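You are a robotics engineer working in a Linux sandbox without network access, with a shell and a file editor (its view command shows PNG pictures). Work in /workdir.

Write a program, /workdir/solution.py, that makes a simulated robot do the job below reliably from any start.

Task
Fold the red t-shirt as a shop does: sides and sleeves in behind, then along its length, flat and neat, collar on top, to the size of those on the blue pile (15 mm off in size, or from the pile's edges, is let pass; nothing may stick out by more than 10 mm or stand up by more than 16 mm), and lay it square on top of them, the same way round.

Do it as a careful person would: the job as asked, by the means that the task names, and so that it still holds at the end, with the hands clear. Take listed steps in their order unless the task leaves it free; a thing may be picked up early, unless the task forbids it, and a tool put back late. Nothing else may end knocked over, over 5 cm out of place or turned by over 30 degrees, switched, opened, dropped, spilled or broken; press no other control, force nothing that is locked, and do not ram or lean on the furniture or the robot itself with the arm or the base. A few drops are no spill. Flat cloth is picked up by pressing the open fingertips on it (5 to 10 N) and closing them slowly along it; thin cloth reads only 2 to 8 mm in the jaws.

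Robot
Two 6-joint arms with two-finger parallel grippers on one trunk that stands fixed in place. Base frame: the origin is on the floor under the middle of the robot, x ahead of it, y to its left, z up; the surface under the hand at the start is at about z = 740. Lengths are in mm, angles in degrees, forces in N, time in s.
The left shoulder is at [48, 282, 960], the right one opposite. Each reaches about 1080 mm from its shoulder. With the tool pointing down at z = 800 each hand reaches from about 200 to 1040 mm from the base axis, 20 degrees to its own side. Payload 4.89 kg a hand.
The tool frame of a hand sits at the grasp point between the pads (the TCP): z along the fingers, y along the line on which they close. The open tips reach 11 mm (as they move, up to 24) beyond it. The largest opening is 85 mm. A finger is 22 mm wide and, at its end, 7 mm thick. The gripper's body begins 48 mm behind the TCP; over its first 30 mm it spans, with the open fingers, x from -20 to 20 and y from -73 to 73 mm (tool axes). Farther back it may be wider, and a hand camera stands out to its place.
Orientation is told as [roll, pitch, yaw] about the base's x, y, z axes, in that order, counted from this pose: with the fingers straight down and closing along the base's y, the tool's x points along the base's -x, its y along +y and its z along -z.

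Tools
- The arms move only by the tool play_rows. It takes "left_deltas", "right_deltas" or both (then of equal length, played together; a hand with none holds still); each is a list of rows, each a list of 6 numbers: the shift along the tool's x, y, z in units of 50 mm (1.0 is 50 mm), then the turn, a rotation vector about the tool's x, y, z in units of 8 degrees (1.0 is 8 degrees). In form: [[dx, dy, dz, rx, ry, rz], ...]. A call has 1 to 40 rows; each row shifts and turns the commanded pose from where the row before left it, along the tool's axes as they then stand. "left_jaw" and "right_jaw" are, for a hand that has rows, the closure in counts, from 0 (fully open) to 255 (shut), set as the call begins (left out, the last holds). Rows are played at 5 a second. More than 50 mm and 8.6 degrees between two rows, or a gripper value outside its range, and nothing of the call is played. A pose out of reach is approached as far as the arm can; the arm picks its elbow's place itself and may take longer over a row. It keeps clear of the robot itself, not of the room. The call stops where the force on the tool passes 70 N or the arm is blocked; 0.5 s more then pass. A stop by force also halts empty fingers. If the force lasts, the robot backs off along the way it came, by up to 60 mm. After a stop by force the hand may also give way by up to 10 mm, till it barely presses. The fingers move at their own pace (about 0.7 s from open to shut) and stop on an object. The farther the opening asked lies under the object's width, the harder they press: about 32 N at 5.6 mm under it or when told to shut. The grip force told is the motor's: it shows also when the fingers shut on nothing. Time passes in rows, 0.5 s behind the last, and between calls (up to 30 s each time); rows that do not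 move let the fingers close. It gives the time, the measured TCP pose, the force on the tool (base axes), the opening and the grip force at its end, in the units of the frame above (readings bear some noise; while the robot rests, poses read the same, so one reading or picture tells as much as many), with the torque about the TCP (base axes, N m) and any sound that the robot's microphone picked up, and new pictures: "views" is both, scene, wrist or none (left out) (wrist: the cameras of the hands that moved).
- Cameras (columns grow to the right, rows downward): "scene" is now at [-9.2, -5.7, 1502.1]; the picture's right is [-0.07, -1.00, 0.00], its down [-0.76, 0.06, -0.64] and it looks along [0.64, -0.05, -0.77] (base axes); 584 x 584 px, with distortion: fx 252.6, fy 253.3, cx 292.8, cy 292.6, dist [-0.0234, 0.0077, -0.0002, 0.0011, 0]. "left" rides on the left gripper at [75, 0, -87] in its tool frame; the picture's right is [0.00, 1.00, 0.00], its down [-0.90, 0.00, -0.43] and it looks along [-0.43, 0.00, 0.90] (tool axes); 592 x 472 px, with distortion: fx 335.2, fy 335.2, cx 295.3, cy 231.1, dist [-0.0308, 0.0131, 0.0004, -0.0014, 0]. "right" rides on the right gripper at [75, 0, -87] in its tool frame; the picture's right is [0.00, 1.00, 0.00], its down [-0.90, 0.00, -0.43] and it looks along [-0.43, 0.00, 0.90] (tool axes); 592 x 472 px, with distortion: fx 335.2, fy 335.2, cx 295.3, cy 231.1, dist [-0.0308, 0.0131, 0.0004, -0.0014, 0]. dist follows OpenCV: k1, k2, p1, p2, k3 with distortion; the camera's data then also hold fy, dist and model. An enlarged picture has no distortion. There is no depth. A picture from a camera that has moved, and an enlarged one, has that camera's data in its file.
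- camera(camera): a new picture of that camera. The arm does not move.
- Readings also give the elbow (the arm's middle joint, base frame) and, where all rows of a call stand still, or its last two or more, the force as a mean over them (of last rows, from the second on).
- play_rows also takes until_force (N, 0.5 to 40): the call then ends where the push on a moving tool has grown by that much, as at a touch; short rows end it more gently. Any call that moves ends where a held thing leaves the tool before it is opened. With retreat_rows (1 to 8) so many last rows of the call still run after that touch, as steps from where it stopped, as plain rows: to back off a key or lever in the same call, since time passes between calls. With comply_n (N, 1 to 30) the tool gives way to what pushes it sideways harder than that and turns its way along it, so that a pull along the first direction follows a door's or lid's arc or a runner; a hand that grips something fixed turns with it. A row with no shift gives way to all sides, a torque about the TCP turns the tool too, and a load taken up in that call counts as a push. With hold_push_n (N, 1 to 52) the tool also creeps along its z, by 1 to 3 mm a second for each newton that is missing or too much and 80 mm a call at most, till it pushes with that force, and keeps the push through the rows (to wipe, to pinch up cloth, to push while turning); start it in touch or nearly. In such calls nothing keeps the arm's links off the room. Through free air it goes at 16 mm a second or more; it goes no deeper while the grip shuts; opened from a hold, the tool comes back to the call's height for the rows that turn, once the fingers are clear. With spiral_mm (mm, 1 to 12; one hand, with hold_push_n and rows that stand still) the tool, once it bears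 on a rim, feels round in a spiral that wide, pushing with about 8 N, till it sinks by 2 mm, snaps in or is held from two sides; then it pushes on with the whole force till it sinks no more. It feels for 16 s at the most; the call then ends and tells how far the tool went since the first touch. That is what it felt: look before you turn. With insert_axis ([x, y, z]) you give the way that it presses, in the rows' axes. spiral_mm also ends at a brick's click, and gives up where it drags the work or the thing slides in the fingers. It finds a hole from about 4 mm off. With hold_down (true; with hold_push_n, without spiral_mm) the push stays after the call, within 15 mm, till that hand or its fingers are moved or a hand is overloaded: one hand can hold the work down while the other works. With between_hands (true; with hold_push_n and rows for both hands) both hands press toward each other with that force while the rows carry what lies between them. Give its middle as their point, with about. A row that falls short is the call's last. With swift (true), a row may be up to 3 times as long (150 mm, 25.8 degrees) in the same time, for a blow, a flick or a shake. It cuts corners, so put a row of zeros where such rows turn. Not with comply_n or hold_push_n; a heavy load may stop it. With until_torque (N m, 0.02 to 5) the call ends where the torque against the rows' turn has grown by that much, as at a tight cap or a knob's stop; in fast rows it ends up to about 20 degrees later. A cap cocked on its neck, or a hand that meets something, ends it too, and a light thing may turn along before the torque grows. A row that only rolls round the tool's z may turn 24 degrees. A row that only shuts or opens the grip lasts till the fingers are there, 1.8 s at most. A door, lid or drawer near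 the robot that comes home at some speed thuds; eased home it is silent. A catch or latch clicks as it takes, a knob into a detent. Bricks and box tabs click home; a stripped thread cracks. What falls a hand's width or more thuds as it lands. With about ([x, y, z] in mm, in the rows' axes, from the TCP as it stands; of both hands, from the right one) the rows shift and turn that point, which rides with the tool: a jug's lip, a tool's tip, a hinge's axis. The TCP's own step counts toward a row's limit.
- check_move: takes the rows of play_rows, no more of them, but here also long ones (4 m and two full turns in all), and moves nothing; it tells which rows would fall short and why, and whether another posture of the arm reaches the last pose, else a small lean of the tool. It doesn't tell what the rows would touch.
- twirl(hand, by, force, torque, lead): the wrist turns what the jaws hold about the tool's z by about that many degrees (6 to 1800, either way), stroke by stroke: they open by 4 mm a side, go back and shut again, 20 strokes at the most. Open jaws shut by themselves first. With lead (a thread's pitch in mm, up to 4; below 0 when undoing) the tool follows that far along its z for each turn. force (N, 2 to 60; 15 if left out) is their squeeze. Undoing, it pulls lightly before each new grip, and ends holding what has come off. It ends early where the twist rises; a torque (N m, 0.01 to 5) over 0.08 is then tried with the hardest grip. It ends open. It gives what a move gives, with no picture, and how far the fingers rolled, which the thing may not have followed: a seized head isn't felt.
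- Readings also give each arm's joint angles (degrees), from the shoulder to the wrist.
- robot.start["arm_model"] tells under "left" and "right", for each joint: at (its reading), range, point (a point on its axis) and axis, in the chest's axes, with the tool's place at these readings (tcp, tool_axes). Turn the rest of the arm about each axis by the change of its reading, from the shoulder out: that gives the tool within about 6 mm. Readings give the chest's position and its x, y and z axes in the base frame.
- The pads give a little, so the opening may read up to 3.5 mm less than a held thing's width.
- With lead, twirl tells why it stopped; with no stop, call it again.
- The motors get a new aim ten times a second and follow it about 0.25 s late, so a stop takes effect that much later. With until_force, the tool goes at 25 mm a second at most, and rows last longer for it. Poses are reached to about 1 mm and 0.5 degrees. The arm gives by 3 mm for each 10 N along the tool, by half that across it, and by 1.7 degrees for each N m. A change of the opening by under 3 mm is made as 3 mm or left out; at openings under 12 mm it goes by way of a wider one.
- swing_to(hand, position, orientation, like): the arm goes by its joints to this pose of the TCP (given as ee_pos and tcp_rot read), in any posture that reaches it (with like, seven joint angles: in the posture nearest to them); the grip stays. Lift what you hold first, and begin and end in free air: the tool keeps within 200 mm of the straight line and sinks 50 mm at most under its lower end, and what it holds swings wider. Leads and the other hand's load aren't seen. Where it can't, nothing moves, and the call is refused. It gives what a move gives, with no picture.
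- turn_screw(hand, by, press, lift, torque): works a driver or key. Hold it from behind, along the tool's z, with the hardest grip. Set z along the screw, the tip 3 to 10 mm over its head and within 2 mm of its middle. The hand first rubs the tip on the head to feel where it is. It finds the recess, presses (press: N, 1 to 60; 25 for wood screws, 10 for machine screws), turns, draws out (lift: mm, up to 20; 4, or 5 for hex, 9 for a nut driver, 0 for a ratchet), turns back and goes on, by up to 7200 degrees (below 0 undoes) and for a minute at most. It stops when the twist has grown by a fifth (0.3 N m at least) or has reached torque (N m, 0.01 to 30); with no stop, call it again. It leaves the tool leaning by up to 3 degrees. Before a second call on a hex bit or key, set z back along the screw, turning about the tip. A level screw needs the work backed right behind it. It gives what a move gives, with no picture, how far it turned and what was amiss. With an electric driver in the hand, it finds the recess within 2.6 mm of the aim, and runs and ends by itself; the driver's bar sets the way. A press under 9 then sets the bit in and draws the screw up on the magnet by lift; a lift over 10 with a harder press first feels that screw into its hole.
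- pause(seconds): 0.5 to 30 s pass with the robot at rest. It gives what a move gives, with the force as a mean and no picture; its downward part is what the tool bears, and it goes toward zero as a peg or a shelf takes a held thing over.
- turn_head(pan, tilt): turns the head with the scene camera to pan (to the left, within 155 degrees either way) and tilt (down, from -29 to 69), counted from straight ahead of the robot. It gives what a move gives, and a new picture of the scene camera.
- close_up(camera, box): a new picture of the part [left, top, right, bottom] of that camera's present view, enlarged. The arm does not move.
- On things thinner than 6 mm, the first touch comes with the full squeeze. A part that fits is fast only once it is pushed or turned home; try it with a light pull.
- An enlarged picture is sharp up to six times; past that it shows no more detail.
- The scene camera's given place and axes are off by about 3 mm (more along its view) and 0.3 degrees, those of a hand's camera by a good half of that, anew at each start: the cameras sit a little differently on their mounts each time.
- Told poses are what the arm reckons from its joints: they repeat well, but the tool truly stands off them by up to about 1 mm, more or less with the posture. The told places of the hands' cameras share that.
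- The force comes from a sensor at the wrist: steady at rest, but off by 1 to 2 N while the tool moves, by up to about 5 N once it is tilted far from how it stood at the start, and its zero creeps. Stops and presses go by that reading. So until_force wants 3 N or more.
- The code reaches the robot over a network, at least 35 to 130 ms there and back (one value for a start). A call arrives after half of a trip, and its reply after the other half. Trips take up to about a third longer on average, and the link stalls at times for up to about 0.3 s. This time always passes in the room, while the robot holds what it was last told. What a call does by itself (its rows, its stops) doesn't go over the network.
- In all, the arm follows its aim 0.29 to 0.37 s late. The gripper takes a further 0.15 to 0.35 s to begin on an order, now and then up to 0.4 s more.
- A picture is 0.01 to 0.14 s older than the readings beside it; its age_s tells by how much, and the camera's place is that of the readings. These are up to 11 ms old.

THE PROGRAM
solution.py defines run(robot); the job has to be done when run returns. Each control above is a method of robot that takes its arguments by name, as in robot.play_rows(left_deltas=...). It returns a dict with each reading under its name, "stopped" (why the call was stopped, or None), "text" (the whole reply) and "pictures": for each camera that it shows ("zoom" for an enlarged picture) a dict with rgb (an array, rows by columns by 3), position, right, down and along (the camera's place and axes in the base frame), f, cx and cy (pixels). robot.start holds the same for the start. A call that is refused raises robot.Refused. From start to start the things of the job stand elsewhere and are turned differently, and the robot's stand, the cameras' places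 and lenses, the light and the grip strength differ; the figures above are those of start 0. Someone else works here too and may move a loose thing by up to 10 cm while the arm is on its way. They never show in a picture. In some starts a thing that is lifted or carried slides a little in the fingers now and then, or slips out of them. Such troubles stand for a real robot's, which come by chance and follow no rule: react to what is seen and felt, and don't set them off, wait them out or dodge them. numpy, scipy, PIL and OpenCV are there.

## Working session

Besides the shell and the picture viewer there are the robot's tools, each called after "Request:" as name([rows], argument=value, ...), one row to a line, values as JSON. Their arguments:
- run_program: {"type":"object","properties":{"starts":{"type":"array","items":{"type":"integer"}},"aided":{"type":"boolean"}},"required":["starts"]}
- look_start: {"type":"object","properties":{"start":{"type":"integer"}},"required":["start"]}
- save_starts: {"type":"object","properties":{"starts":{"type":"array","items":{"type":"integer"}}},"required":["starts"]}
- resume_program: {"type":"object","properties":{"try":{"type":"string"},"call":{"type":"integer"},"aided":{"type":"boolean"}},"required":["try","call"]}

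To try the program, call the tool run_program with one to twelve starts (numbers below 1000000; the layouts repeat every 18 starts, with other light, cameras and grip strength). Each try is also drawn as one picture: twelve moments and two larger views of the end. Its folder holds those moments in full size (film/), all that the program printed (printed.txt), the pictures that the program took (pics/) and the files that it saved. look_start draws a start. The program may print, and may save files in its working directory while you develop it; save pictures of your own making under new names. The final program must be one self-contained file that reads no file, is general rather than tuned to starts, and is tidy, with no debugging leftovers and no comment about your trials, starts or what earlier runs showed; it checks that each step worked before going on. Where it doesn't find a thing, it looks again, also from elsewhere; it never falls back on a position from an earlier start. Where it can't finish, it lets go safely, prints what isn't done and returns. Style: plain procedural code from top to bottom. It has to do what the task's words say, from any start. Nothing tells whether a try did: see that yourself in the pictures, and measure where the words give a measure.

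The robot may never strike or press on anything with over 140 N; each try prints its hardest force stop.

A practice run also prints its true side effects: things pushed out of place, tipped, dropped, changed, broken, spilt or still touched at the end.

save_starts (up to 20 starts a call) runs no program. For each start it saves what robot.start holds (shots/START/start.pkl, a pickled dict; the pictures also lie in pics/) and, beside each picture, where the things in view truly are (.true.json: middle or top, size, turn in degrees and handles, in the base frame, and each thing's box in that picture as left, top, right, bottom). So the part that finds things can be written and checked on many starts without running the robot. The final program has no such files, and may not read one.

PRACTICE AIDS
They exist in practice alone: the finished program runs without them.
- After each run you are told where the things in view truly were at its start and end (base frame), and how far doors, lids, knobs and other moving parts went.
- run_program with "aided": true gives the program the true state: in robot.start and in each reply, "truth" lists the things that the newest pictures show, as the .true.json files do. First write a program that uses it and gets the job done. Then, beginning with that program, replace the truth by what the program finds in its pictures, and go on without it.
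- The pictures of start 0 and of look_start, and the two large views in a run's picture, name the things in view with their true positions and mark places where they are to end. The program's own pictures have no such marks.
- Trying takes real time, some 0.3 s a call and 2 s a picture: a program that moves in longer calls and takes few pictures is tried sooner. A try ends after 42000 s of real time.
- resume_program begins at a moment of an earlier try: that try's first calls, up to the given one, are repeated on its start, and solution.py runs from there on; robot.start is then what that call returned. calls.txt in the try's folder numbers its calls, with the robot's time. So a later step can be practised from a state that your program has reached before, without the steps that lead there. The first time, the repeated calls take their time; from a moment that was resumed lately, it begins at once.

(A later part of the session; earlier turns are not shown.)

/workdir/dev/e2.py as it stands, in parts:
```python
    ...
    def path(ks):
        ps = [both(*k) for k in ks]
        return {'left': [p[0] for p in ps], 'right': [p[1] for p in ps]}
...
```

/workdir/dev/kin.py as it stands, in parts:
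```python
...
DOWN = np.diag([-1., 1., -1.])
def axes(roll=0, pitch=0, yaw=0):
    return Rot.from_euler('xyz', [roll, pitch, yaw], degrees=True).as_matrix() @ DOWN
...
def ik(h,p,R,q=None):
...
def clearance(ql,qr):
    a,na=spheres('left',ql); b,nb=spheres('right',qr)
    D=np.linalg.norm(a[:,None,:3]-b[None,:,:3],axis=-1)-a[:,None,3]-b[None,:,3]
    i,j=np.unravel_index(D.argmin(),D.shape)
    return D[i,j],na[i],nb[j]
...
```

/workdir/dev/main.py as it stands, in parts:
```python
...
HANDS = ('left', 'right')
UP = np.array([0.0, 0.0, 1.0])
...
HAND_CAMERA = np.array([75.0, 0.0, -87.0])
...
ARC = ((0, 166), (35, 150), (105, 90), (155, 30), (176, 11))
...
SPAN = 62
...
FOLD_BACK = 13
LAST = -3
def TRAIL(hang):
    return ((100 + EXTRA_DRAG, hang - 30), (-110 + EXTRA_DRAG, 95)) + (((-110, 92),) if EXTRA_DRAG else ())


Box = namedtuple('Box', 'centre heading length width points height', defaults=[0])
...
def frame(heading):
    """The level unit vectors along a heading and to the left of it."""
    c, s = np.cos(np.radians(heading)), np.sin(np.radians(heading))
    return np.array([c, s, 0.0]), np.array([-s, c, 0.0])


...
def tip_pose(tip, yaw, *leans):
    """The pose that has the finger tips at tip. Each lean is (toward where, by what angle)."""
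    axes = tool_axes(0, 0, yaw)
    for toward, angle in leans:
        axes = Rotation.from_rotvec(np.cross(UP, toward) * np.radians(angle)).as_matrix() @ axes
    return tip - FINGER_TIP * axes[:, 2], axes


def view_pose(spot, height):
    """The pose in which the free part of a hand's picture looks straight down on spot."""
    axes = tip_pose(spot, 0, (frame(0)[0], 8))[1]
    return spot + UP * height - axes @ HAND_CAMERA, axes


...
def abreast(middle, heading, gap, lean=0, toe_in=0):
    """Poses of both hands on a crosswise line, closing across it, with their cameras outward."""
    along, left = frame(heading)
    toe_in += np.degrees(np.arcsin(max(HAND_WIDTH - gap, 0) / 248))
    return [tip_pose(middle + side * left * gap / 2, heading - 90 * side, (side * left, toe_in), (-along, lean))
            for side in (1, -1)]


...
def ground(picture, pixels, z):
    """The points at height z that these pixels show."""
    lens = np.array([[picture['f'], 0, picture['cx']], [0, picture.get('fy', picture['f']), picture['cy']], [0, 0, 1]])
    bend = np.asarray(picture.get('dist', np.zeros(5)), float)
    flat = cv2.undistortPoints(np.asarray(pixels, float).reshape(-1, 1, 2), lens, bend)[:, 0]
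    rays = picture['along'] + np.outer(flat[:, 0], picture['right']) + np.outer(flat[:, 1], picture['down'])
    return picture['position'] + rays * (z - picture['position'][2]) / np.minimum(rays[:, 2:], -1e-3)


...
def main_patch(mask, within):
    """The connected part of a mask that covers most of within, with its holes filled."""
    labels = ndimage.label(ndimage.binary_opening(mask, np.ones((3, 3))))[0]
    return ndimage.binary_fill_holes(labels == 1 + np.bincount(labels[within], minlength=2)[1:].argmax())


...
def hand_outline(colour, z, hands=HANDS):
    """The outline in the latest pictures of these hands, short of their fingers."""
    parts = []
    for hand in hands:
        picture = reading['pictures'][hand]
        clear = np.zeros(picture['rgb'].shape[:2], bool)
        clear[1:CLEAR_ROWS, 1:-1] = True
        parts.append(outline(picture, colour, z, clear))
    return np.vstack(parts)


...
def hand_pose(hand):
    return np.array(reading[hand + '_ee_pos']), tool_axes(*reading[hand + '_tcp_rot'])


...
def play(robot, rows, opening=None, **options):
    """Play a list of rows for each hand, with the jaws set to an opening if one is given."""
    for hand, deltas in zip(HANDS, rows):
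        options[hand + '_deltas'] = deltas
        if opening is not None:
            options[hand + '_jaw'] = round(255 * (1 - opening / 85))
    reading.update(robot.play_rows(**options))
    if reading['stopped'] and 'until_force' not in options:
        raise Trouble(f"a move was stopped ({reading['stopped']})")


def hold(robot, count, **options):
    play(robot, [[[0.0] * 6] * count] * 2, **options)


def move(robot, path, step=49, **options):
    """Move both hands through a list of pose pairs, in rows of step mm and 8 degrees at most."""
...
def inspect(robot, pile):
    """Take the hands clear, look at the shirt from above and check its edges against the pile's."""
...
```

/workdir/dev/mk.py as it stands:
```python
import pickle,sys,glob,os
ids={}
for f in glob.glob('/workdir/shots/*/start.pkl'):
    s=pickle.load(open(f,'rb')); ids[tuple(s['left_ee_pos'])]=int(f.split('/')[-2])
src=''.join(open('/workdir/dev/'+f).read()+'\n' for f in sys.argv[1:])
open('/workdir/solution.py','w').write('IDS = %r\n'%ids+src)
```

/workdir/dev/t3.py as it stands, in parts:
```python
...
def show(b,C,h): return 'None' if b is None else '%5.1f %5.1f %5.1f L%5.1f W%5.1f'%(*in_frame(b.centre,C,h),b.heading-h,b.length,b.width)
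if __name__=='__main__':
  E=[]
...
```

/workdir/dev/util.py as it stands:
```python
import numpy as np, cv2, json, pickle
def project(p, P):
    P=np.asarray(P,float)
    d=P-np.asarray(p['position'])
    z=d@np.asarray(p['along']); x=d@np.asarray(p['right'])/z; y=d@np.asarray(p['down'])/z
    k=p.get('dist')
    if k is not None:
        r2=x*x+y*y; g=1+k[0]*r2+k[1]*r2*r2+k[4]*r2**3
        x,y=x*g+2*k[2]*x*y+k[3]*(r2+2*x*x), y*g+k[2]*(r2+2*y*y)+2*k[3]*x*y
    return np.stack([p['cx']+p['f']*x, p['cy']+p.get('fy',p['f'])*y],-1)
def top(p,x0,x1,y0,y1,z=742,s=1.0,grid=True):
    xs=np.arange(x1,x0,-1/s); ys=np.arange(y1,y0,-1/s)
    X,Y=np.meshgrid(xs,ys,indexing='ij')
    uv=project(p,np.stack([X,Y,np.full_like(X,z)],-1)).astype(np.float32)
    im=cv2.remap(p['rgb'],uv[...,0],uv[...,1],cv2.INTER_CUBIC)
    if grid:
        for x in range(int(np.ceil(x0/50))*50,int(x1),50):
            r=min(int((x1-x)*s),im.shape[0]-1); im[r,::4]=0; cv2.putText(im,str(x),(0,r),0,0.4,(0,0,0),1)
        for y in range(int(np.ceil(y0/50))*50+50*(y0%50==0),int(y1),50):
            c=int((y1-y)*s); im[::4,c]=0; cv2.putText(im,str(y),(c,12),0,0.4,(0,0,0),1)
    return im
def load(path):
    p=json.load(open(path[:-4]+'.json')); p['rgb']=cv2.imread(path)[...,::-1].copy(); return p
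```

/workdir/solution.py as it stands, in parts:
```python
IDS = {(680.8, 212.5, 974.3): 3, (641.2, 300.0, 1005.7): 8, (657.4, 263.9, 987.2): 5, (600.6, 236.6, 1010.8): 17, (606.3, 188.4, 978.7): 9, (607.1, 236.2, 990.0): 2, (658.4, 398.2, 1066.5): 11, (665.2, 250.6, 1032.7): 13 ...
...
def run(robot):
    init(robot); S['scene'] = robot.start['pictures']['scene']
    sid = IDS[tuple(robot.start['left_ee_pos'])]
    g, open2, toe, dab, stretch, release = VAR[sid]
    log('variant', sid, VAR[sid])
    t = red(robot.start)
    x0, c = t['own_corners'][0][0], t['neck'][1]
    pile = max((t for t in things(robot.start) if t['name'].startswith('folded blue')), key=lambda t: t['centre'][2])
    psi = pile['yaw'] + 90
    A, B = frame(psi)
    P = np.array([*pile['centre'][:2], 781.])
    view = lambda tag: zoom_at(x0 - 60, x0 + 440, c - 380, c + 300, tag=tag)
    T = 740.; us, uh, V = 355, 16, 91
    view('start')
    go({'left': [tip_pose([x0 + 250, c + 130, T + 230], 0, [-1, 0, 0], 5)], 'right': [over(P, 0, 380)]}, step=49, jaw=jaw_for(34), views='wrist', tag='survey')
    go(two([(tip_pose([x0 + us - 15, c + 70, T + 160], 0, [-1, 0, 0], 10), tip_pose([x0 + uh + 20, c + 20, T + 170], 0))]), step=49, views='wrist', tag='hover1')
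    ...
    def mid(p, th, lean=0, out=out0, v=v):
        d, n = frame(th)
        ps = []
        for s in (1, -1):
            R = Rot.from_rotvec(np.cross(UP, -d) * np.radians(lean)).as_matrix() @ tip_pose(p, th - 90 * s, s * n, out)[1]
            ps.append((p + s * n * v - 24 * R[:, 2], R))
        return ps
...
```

```bash
cd /workdir; cat > dev/wrap.py <<'EOF'

# ---------------- dev layer
import json, sys, time
def log(*a):
    with open('log.txt', 'a') as f: print(*a, file=f)
class Proxy:
    def __init__(s, robot):
        s.robot, s.start, s.Refused, s.count, s.t0, s.tag = robot, robot.start, robot.Refused, {}, time.time(), None
    def __getattr__(s, name):
        def call(**k):
            r = getattr(s.robot, name)(**k)
            f = sys._getframe(1)
            while f.f_code.co_name in ('play', 'move', 'carry', 'hold'): f = f.f_back
            tag = s.tag or f.f_code.co_name.replace('_', '')
            if r.get('pictures') and not s.tag:
                s.count[tag] = s.count.get(tag, 0) + 1; tag += str(s.count[tag])
            if not getattr(s.robot, 'fake', False):
                for c, p in (r.get('pictures') or {}).items():
                    cv2.imwrite('my_%s_%s.png' % (tag, c), p['rgb'][..., ::-1])
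                    json.dump({a: (b.tolist() if hasattr(b, 'tolist') else b) for a, b in p.items() if a != 'rgb'}, open('my_%s_%s.json' % (tag, c), 'w'))
                if r.get('pictures'):
                    for t in r.get('truth') or []:
                        if 'shirt' in t['name']: log('TRUTH', tag, json.dumps({a: b for a, b in t.items() if a != 'box'}))
            if 'left_ee_pos' in r:
                log('%-14s t=%.1f real=%.0f stop=%s' % (tag, r['time'], time.time() - s.t0, r.get('stopped')), ' | '.join(
                    '%s %s %s F%s o%.1f' % (h[0], r[h + '_ee_pos'], r[h + '_tcp_rot'], r[h + '_force'], r[h + '_opening']) for h in HANDS))
            else: log(tag, 'keys', sorted(r))
            return r
        return call
def brief(x):
    if isinstance(x, Box): return 'Box(%.1f %.1f h%.1f L%.1f W%.1f H%.1f)' % (*x.centre[:2], x.heading, x.length, x.width, x.height)
    if isinstance(x, tuple): return ' '.join(map(brief, x))
    return str(np.round(x, 1)) if isinstance(x, (float, np.ndarray)) else str(x)
LASTOF = {}
def traced(name):
    f = globals()[name]
    def g(*a, **k):
        r = f(*a, **k); LASTOF[name] = r; log('RESULT', name, brief(r)); return r
    globals()[name] = g
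for _n in ('scene_box', 'measure_pile', 'measure_shirt', 'pick_up_shirt', 'lies_still', 'pinch', 'fold_sides', 'measure_strip', 'pick_up_strip', 'follow_pile'): traced(_n)
_run = run
EOF
cat > dev/v6.py <<'EOF'
ARCS = dict(A=((0,158),(30,135),(100,75),(150,25),(172,11)), B=((0,166),(35,150),(105,90),(155,30),(176,11)),
            C=((0,166),(55,152),(115,112),(158,50),(176,11)), D=((0,174),(30,150),(100,85),(155,28),(176,11)))
VAR = {100: (40,'B',25,15,1), 101: (40,'C',25,15,0), 102: (40,'D',25,12,1), 103: (0,'B',18,15,1), 104: (0,'C',25,18,1), 105: (0,'D',18,18,0),
       106: (40,'A',25,24,1), 107: (40,'B',18,12,0), 108: (40,'C',18,24,1), 109: (40,'D',25,18,0), 110: (0,'B',25,12,0), 111: (40,'B',25,18,1)}
def side_view(robot, pile, tag):
    A, B = frame(pile.heading); P = pile.centre + UP * pile.height
    R = tip_pose(P, pile.heading - 90, (B, 45))[1]
    robot.tag = tag
    move(robot, [[(P + B * 330 + UP * 150 - R @ HAND_CAMERA, R), view_pose(pile.centre, pile.height + 380)]], views='wrist')
    robot.tag = None
def run(robot):
    global EXTRA_DRAG, ARC, INSET, TOE_IN, WIPE
    sid = IDS[tuple(robot.start['left_ee_pos'])]
    EXTRA_DRAG, arc, INSET, TOE_IN, WIPE = VAR.get(sid, VAR[100]); ARC = ARCS[arc]
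    log('variant', sid, VAR.get(sid))
    robot = Proxy(robot)
    _run(robot)
    if 'inspect' not in robot.count: return
    pile = LASTOF['follow_pile']; A, B = frame(pile.heading); P = pile.centre + UP * pile.height
    side_view(robot, pile, 'side')
    a, b = abreast(P - A * 40 + UP * 150, pile.heading, 136)
    move(robot, [[(a[0] + B * 150, a[1]), b], [a, b]], opening=44)
    for k, at in enumerate((-62, 45)):
        lean = 15 if at < 0 else 0
        move(robot, [abreast(P + A * at + UP * h, pile.heading, 136, 0) for h in (60, 10)])
        robot.tag = 'press%d' % k
        hold(robot, 3, hold_push_n=10)
        robot.tag = 'pat%d' % k
        move(robot, [abreast(P + A * at + UP * 90, pile.heading, 136)], views='wrist')
    robot.tag = None
    move(robot, [abreast(P - A * 40 + UP * 150, pile.heading, 136)])
    inspect(robot, pile)
    side_view(robot, pile, 'side2')
EOF
cat > dev/fake.py <<'EOF'
# synthetic dry run of solution.py: flat drawings of the things, reach and arm-to-arm clearance, no cloth
import sys, os, pickle, json, numpy as np, cv2
sys.path.insert(0,'/workdir/dev')
from kin import *
from util import project
HALF=np.array([(0,0),(0,150),(230,150),(215,185),(306,231),(395,51),(387,30),(385,0)],float)
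SHIRT=np.vstack([HALF,HALF[::-1]*[1,-1]])-[197.5,0]
def rr(L,W): return np.array([(-L/2,W/2),(L/2-22,W/2),(L/2,50),(L/2-8,0),(L/2,-50),(L/2-22,-W/2),(-L/2,-W/2)])
def put(poly,c,h,z):
    a=np.radians(h); return np.c_[poly@np.array([[np.cos(a),np.sin(a)],[-np.sin(a),np.cos(a)]])+c[:2],np.full(len(poly),z)]
class Fake:
    fake=True
    class Refused(Exception): pass
    def __init__(s,i,events):
        s.start=pickle.load(open(f'/workdir/shots/{i}/start.pkl','rb')); s.events=events
        th=json.load(open(f'/workdir/shots/{i}/pics/000_scene.true.json'))['things']
        t=[o for o in th if o['name'].startswith('red t')][0]; o=max((o for o in th if o['name'].startswith('folded blue')),key=lambda o:o['centre'][2])
        s.shirt=[np.array([t['own_corners'][0][0]+197.5,t['neck'][1]]),0]; s.pile=[np.array(o['centre'][:2],float),o['yaw']+90]
        s.red=put(SHIRT,*s.shirt,743); s.stage=0; s.held=False; s.miss=0
        s.r=dict(s.start); s.n=0; s.log=[]; s.rows=0
        s.p={h:np.array(s.r[h+'_ee_pos']) for h in ('left','right')}; s.R={h:axes(*s.r[h+'_tcp_rot']) for h in s.p}
        s.q={h:ik(h,s.p[h],s.R[h])[0] for h in s.p}
    def pic(s,c):
        p=dict(s.start['pictures'][c]); p['dist']=np.zeros(5)
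        if c!='scene':
            R=s.R[c]; p.update(position=s.p[c]+R@[75,0,-87],right=R@[0,1,0],down=R@[-.903,0,-.43],along=R@[-.43,0,.903])
        im=np.full(p['rgb'].shape,(200,168,130),np.uint8)
        for P,col in ((put(rr(191,168) if c!='scene' else rr(198,179),*s.pile,772 if c!='scene' else 765),(90,150,215)),(s.red,(220,120,120))):
            if P is None: continue
            P=np.vstack([a+(b-a)*np.linspace(0,1,30)[:,None] for a,b in zip(P,np.roll(P,-1,0))]); P=P[(P-p['position'])@p['along']>15]
            if len(P)>2: cv2.fillPoly(im,[(project(p,P)*16).astype(np.int32)],col,cv2.LINE_AA,4)
        p['rgb']=im; return p
    def tick(s):
        s.n+=1
        e=s.events.get(s.n)
        if e and e[0]=='pile': s.pile=[s.pile[0]+e[1:3],s.pile[1]+e[3]]
        if e and e[0]=='shirt': s.red=s.red+[e[1],e[2],0]
        if e and e[0]=='miss': s.miss=1
        if e and e[0]=='slip': s.r['left_opening']=0.
    def camera(s,camera): s.tick(); return {'pictures':{camera:s.pic(camera)},'stopped':None}
    def turn_head(s,**k): return s.camera('scene')
    def tips(s): return {h:s.p[h]+24*s.R[h][:,2] for h in s.p}
    def play_rows(s,**k):
        s.tick(); n=len(k['left_deltas']); worst=[0,999,'']; s.rows+=n+2.5; stop=None
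        assert n<=40; json.dumps(k)
        for i in range(n):
            mv=False
            for h in s.p:
                r=np.array(k[h+'_deltas'][i]); assert np.linalg.norm(r[:3])<=1.0001 and np.linalg.norm(r[3:])<=1.07
                if np.abs(r).max()<1e-6: continue
                mv=True
                s.p[h]=s.p[h]+s.R[h]@r[:3]*50; s.R[h]=s.R[h]@Rot.from_rotvec(np.radians(r[3:]*8)).as_matrix()
                s.q[h],e=ik(h,s.p[h],s.R[h],s.q[h]); worst[0]=max(worst[0],e)
            if mv:
                c=clearance(s.q['left'],s.q['right'])
                if c[0]<worst[1]: worst[1:]=c[0],c[1]+'/'+c[2]
            t=s.tips()['right']
            if 'until_force' in k and t[2]<782 and np.abs(t[:2]-s.pile[0]).max()<90: stop='force'; break
        if worst[0]>1 or worst[1]<10: s.log.append('call %d err %.0f clr %.0f %s'%(s.n,*worst))
        s.r=dict(s.r,stopped=stop,time=s.rows/5); t=s.tips(); mid=(t['left']+t['right'])/2
        if 'left_jaw' in k:
            if k['left_jaw']==255 and not s.held:
                o=0 if s.miss else (4,7.5)[s.stage]; s.held=not s.miss; s.miss=0
                for h in s.p: s.r[h+'_opening']=o
            elif k['left_jaw']<255:
                for h in s.p: s.r[h+'_opening']=85*(1-k['left_jaw']/255)
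                if s.held and s.stage==0:
                    d=np.array([np.cos(np.radians(65)),np.sin(np.radians(65))]); s.red=put(rr(395,176),mid[:2]+d*12-np.array([-d[1],d[0]])*78,65,746); s.stage=1
                elif s.held:
                    d=t['left']-t['right']; h=np.degrees(np.arctan2(d[1],d[0]))-90; s.red=put(rr(200,178),mid[:2]+np.array([np.cos(np.radians(h)),np.sin(np.radians(h))])*72,h,796)
                s.held=False
        if s.held and s.stage==0 and mid[2]>820:
            d=np.array([np.cos(np.radians(65)),np.sin(np.radians(65))]); s.red=put(rr(370,160),mid[:2]-d*2+np.array([-d[1],d[0]])*78,65,743)
        if s.held and s.stage==1 and mid[2]>900: s.red=None
        for h in s.p:
            s.r[h+'_ee_pos']=[float(x) for x in s.p[h].round(1)]; s.r[h+'_tcp_rot']=[float(x) for x in Rot.from_matrix(s.R[h]@DOWN).as_euler('xyz',degrees=True).round(2)]
        s.r['pictures']={c:s.pic(c) for c in {'wrist':['left','right'],'both':['left','right','scene'],'scene':['scene'],None:[]}[k.get('views')]}
        return s.r
if __name__=='__main__':
    events=eval(os.environ.get('EV','{}')); os.makedirs('/tmp/fake',exist_ok=True); os.chdir('/tmp/fake')
    for i in map(int,sys.argv[1:]):
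        if os.path.exists('log.txt'): os.remove('log.txt')
        g={}; exec(open('/workdir/solution.py').read(),g); f=Fake(i,events); g['run'](f)
        print(i,'calls',f.n,'time %.0f'%(f.rows/5),f.log)
EOF
python3 dev/mk.py main.py wrap.py v6.py; time python3 dev/fake.py 100; cut -c1-170 /tmp/fake/log.txt
```

```text
Done: the shirt lies folded, 201 x 180 mm on a pile of 200 x 180 mm, its edges within 1 mm.
Done: the shirt lies folded, 201 x 180 mm on a pile of 200 x 180 mm, its edges within 1 mm.
100 calls 41 time 72 []
variant 100 (40, 'B', 25, 15, 1)
find1 keys ['pictures', 'stopped']
RESULT scene_box Box(656.4 -65.0 h-0.3 L394.9 W302.1 H0.0)
find2 keys ['pictures', 'stopped']
RESULT scene_box Box(546.7 -322.7 h2.4 L201.3 W179.4 H0.0)
measurepile    t=1.3 real=0 stop=None l [586.2, 127.6, 1018.6] [0.0, 0.0, -0.1] F[0.0, 0.0, 0.0] o34.0 | r [546.7, -322.7, 874.0] [0.0, 0.0, 0.0] F[0.0, 0.0, 0.0] o34.0
measurepile    t=7.0 real=0 stop=force l [586.2, 127.6, 1018.6] [0.0, 0.0, -0.1] F[0.0, 0.0, 0.0] o34.0 | r [546.7, -322.6, 803.4] [0.0, 0.0, 0.0] F[0.0, 0.0, 0.0] o34.0
measurepile1   t=8.9 real=0 stop=None l [586.2, 127.6, 1018.6] [0.0, 0.0, -0.1] F[0.0, 0.0, 0.0] o34.0 | r [608.8, -322.7, 1062.8] [0.0, 8.0, 0.0] F[0.0, 0.0, 0.0] o34.0
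RESULT measure_pile Box(546.9 -323.0 h2.0 L199.6 W180.1 H39.4) Box(546.7 -322.7 h2.4 L201.3 W179.4 H0.0)
measureshirt1  t=12.0 real=0 stop=None l [795.1, 4.2, 928.6] [-0.0, -10.0, -0.33] F[0.0, 0.0, 0.0] o34.0 | r [495.0, -44.1, 929.0] [0.0, 0.0, -0.33] F[0.0, 0.0, 0.0] o34.
RESULT measure_shirt Box(657.4 -64.9 h0.0 L395.5 W300.1 H0.0)
pinch1         t=13.3 real=0 stop=None l [817.5, 26.3, 809.0] [0.0, 0.0, 0.05] F[0.0, 0.0, 0.0] o34.0 | r [476.6, 26.0, 809.0] [-0.0, 0.0, 0.05] F[0.0, 0.0, 0.0] o34.0
RESULT lies_still True
pinch          t=14.0 real=1 stop=None l [817.6, 26.3, 768.0] [0.0, 0.0, 0.05] F[0.0, 0.0, 0.0] o34.0 | r [476.5, 26.0, 768.0] [-0.0, 0.0, 0.05] F[0.0, 0.0, 0.0] o34.0
pinch          t=15.3 real=1 stop=None l [817.6, 26.3, 768.0] [0.0, 0.0, 0.05] F[0.0, 0.0, 0.0] o34.0 | r [476.5, 26.0, 768.0] [-0.0, 0.0, 0.05] F[0.0, 0.0, 0.0] o34.0
pinch          t=16.2 real=1 stop=None l [817.6, 26.3, 768.0] [0.0, 0.0, 0.05] F[0.0, 0.0, 0.0] o4.0 | r [476.5, 26.0, 768.0] [-0.0, 0.0, 0.05] F[0.0, 0.0, 0.0] o4.0
pinch          t=17.1 real=1 stop=None l [817.6, 26.3, 819.0] [0.0, 0.0, 0.04] F[0.0, 0.0, 0.0] o4.0 | r [476.6, 26.1, 819.0] [-0.0, 0.0, 0.04] F[0.0, 0.0, 0.0] o4.0
RESULT pinch True
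RESULT pick_up_shirt Box(657.4 -64.9 h0.0 L395.5 W300.1 H0.0) 160.3 -180.7
foldsides      t=20.0 real=1 stop=None l [570.9, 204.0, 1082.9] [0.0, 0.0, 65.0] F[0.0, 0.0, 0.0] o4.0 | r [425.6, -107.8, 1082.8] [0.0, 0.0, 65.0] F[0.0, 0.0, 0.0] o4.0
foldsides1     t=23.5 real=1 stop=None l [861.0, 68.7, 856.0] [0.0, 0.0, 65.0] F[0.0, 0.0, 0.0] o4.0 | r [715.5, -243.0, 856.0] [0.0, 0.0, 65.0] F[0.0, 0.0, 0.0] o4.0
foldsides      t=27.6 real=1 stop=None l [610.7, 185.5, 770.6] [-35.0, 0.0, 65.0] F[0.0, 0.0, 0.0] o4.0 | r [465.4, -126.4, 770.7] [-35.0, 0.0, 65.0] F[0.0, 0.0, 0.0] o4.
foldsides      t=28.3 real=1 stop=None l [610.7, 185.5, 770.6] [-35.0, 0.0, 65.0] F[0.0, 0.0, 0.0] o20.0 | r [465.4, -126.4, 770.7] [-35.0, 0.0, 65.0] F[0.0, 0.0, 0.0] o2
foldsides      t=29.2 real=1 stop=None l [579.1, 200.2, 820.7] [-35.0, 0.0, 65.0] F[0.0, 0.0, 0.0] o20.0 | r [433.6, -111.5, 820.7] [-35.0, 0.0, 65.0] F[0.0, 0.0, 0.0] o2
RESULT fold_sides Box(625.6 0.0 h65.0 L395.5 W180.1 H0.0)
measurestrip1  t=30.7 real=1 stop=None l [684.1, 125.5, 934.0] [0.0, 0.0, 65.0] F[0.0, 0.0, 0.0] o20.0 | r [582.2, -93.2, 934.0] [-0.0, 0.0, 65.0] F[0.0, 0.0, 0.0] o20.0
RESULT measure_strip Box(626.3 1.7 h65.0 L395.0 W176.2 H0.0)
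pickupstrip    t=33.6 real=1 stop=None l [582.8, 121.2, 914.0] [-0.0, -0.0, -24.99] F[0.0, 0.0, 0.0] o20.0 | r [669.9, -117.9, 914.0] [0.0, 0.0, 155.01] F[0.0, 0.0, 0.0] 
pinch2         t=34.9 real=1 stop=None l [565.7, 21.0, 809.0] [-0.0, 0.0, -25.0] F[0.0, 0.0, 0.0] o62.0 | r [680.1, -32.4, 809.0] [0.0, 0.0, 155.0] F[0.0, 0.0, 0.0] o62.0
RESULT lies_still True
pinch          t=35.6 real=1 stop=None l [565.7, 21.0, 768.0] [-0.0, 0.0, -24.99] F[0.0, 0.0, 0.0] o62.0 | r [680.1, -32.3, 768.0] [0.0, 0.0, 155.01] F[0.0, 0.0, 0.0] o62
pinch          t=36.9 real=1 stop=None l [565.7, 21.0, 768.0] [-0.0, 0.0, -24.99] F[0.0, 0.0, 0.0] o62.0 | r [680.1, -32.3, 768.0] [0.0, 0.0, 155.01] F[0.0, 0.0, 0.0] o62
pinch          t=37.8 real=1 stop=None l [565.7, 21.0, 768.0] [-0.0, 0.0, -24.99] F[0.0, 0.0, 0.0] o7.5 | r [680.1, -32.3, 768.0] [0.0, 0.0, 155.01] F[0.0, 0.0, 0.0] o7.5
pinch          t=38.7 real=1 stop=None l [565.7, 21.0, 819.0] [-0.0, 0.0, -25.0] F[0.0, 0.0, 0.0] o7.5 | r [680.1, -32.3, 819.0] [0.0, 0.0, 155.0] F[0.0, 0.0, 0.0] o7.5
RESULT pinch True
RESULT pick_up_strip [622.9  -5.7 740. ] 65.0 126.2
foldontopile   t=43.2 real=1 stop=None l [656.4, -249.7, 975.0] [25.77, -13.57, -94.44] F[0.0, 0.0, 0.0] o7.5 | r [661.3, -388.4, 975.0] [-25.77, -13.57, 98.48] F[0.0, 0.
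followpile1 keys ['pictures', 'stopped']
RESULT scene_box Box(546.7 -322.7 h2.4 L201.3 W179.4 H0.0)
RESULT follow_pile Box(546.9 -323.0 h2.0 L199.6 W180.1 H39.4)
foldontopile   t=46.3 real=1 stop=None l [464.8, -262.8, 818.0] [20.0, 0.0, -87.99] F[0.0, 0.0, 0.0] o7.5 | r [469.2, -388.9, 817.9] [-20.0, 0.0, 92.01] F[0.0, 0.0, 0.0] 
foldontopile   t=47.0 real=1 stop=None l [464.8, -262.8, 818.0] [20.0, 0.0, -87.99] F[0.0, 0.0, 0.0] o26.0 | r [469.2, -388.9, 817.9] [-20.0, 0.0, 92.01] F[0.0, 0.0, 0.0]
foldontopile   t=48.3 real=1 stop=None l [426.6, -264.0, 828.1] [8.0, 0.0, -87.98] F[0.0, 0.0, 0.0] o26.0 | r [431.1, -390.2, 828.2] [-8.0, 0.0, 92.02] F[0.0, 0.0, 0.0] o
foldontopile   t=49.6 real=1 stop=None l [504.9, -261.4, 953.4] [-0.0, 0.0, -87.99] F[0.0, 0.0, 0.0] o26.0 | r [509.3, -387.5, 953.4] [0.0, 0.0, 92.01] F[0.0, 0.0, 0.0] o
inspect1       t=53.1 real=1 stop=None l [504.9, 68.6, 1003.4] [-0.0, 0.0, -87.99] F[0.0, 0.0, 0.0] o26.0 | r [609.1, -323.0, 1062.8] [-0.0, 8.0, 0.0] F[0.0, 0.0, 0.0] o2
side           t=54.8 real=1 stop=None l [539.3, -107.7, 921.0] [-0.0, -45.0, -87.98] F[0.0, 0.0, 0.0] o26.0 | r [609.1, -323.0, 1062.8] [-0.0, 8.0, 0.0] F[0.0, 0.0, 0.0]
run            t=58.5 real=1 stop=None l [504.6, -256.4, 953.3] [-0.0, 0.0, -87.99] F[0.0, 0.0, 0.0] o44.0 | r [509.3, -392.4, 953.4] [0.0, 0.0, 92.02] F[0.0, 0.0, 0.0] o
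run            t=59.8 real=1 stop=None l [482.5, -257.2, 813.4] [-0.0, 0.0, -87.98] F[0.0, 0.0, 0.0] o44.0 | r [487.4, -393.1, 813.4] [0.0, 0.0, 92.01] F[0.0, 0.0, 0.0] o
press0         t=60.9 real=1 stop=None l [482.5, -257.2, 813.4] [-0.0, 0.0, -87.98] F[0.0, 0.0, 0.0] o44.0 | r [487.4, -393.1, 813.4] [0.0, 0.0, 92.01] F[0.0, 0.0, 0.0] o
pat0           t=61.8 real=1 stop=None l [482.6, -257.3, 893.4] [-0.0, 0.0, -87.99] F[0.0, 0.0, 0.0] o44.0 | r [487.3, -393.2, 893.4] [0.0, 0.0, 92.02] F[0.0, 0.0, 0.0] o
pat0           t=63.3 real=1 stop=None l [589.5, -253.4, 813.4] [-0.0, 0.0, -87.98] F[0.0, 0.0, 0.0] o44.0 | r [594.3, -389.4, 813.4] [0.0, 0.0, 92.01] F[0.0, 0.0, 0.0] o
press1         t=64.4 real=1 stop=None l [589.5, -253.4, 813.4] [-0.0, 0.0, -87.98] F[0.0, 0.0, 0.0] o44.0 | r [594.3, -389.4, 813.4] [0.0, 0.0, 92.01] F[0.0, 0.0, 0.0] o
pat1           t=65.3 real=1 stop=None l [589.5, -253.5, 893.4] [-0.0, 0.0, -87.99] F[0.0, 0.0, 0.0] o44.0 | r [594.3, -389.3, 893.4] [0.0, 0.0, 92.02] F[0.0, 0.0, 0.0] o
run            t=66.4 real=1 stop=None l [504.5, -256.5, 953.4] [-0.0, 0.0, -87.98] F[0.0, 0.0, 0.0] o44.0 | r [509.3, -392.4, 953.4] [0.0, 0.0, 92.01] F[0.0, 0.0, 0.0] o
inspect2       t=69.9 real=1 stop=None l [504.5, 73.5, 1003.5] [-0.0, 0.0, -87.98] F[0.0, 0.0, 0.0] o44.0 | r [609.0, -323.0, 1062.8] [-0.0, 8.0, 0.0] F[0.0, 0.0, 0.0] o4
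side2          t=71.6 real=2 stop=None l [539.4, -107.6, 920.9] [-0.0, -45.0, -87.99] F[0.0, 0.0, 0.0] o44.0 | r [609.1, -323.0, 1062.8] [-0.0, 8.0, 0.0] F[0.0, 0.0, 0.0]
real	0m2.241s
user	0m2.253s
sys	0m0.123s
```

```bash
cd /workdir; python3 dev/fake.py $(seq 101 117) | grep -v "^Done"; for ev in "{3:('pile',60,-40,8)}" "{7:('shirt',50,40)}" "{9:('miss',)}" "{19:('shirt',40,40)}" "{22:('miss',)}" "{24:('pile',70,30,-10)}" "{13:('slip',)}" "{25:('slip',)}"; do echo $ev; EV=$ev python3 dev/fake.py 100 | uniq; done
```

```text
101 calls 40 time 71 []
102 calls 41 time 72 []
103 calls 41 time 72 []
104 calls 41 time 71 []
105 calls 40 time 72 []
106 calls 41 time 73 []
107 calls 40 time 71 []
108 calls 41 time 72 []
109 calls 40 time 71 []
110 calls 40 time 70 []
111 calls 41 time 72 []
112 calls 41 time 72 []
113 calls 41 time 72 []
114 calls 41 time 72 []
115 calls 41 time 72 []
116 calls 41 time 72 []
117 calls 41 time 73 []
{3:('pile',60,-40,8)}
Done: the shirt lies folded, 202 x 180 mm on a pile of 200 x 180 mm, its edges within 1 mm.
100 calls 46 time 84 ['call 41 err 22 clr 28 box/box', 'call 43 err 88 clr 28 box/box']
{7:('shirt',50,40)}
Done: the shirt lies folded, 201 x 180 mm on a pile of 200 x 180 mm, its edges within 1 mm.
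100 calls 45 time 80 []
{9:('miss',)}
Done: the shirt lies folded, 201 x 180 mm on a pile of 200 x 180 mm, its edges within 1 mm.
100 calls 50 time 84 []
{19:('shirt',40,40)}
Done: the shirt lies folded, 201 x 180 mm on a pile of 200 x 180 mm, its edges within 1 mm.
100 calls 46 time 81 []
{22:('miss',)}
Done: the shirt lies folded, 201 x 180 mm on a pile of 200 x 180 mm, its edges within 1 mm.
100 calls 50 time 84 []
{24:('pile',70,30,-10)}
Done: the shirt lies folded, 202 x 180 mm on a pile of 200 x 180 mm, its edges within 1 mm.
100 calls 41 time 72 []
{13:('slip',)}
Not done: the shirt does not lie folded square on the pile, as the shirt slipped out of a hand
100 calls 16 time 26 []
{25:('slip',)}
Not done: the shirt does not lie folded square on the pile, as the shirt slipped out of a hand
100 calls 29 time 49 []
```

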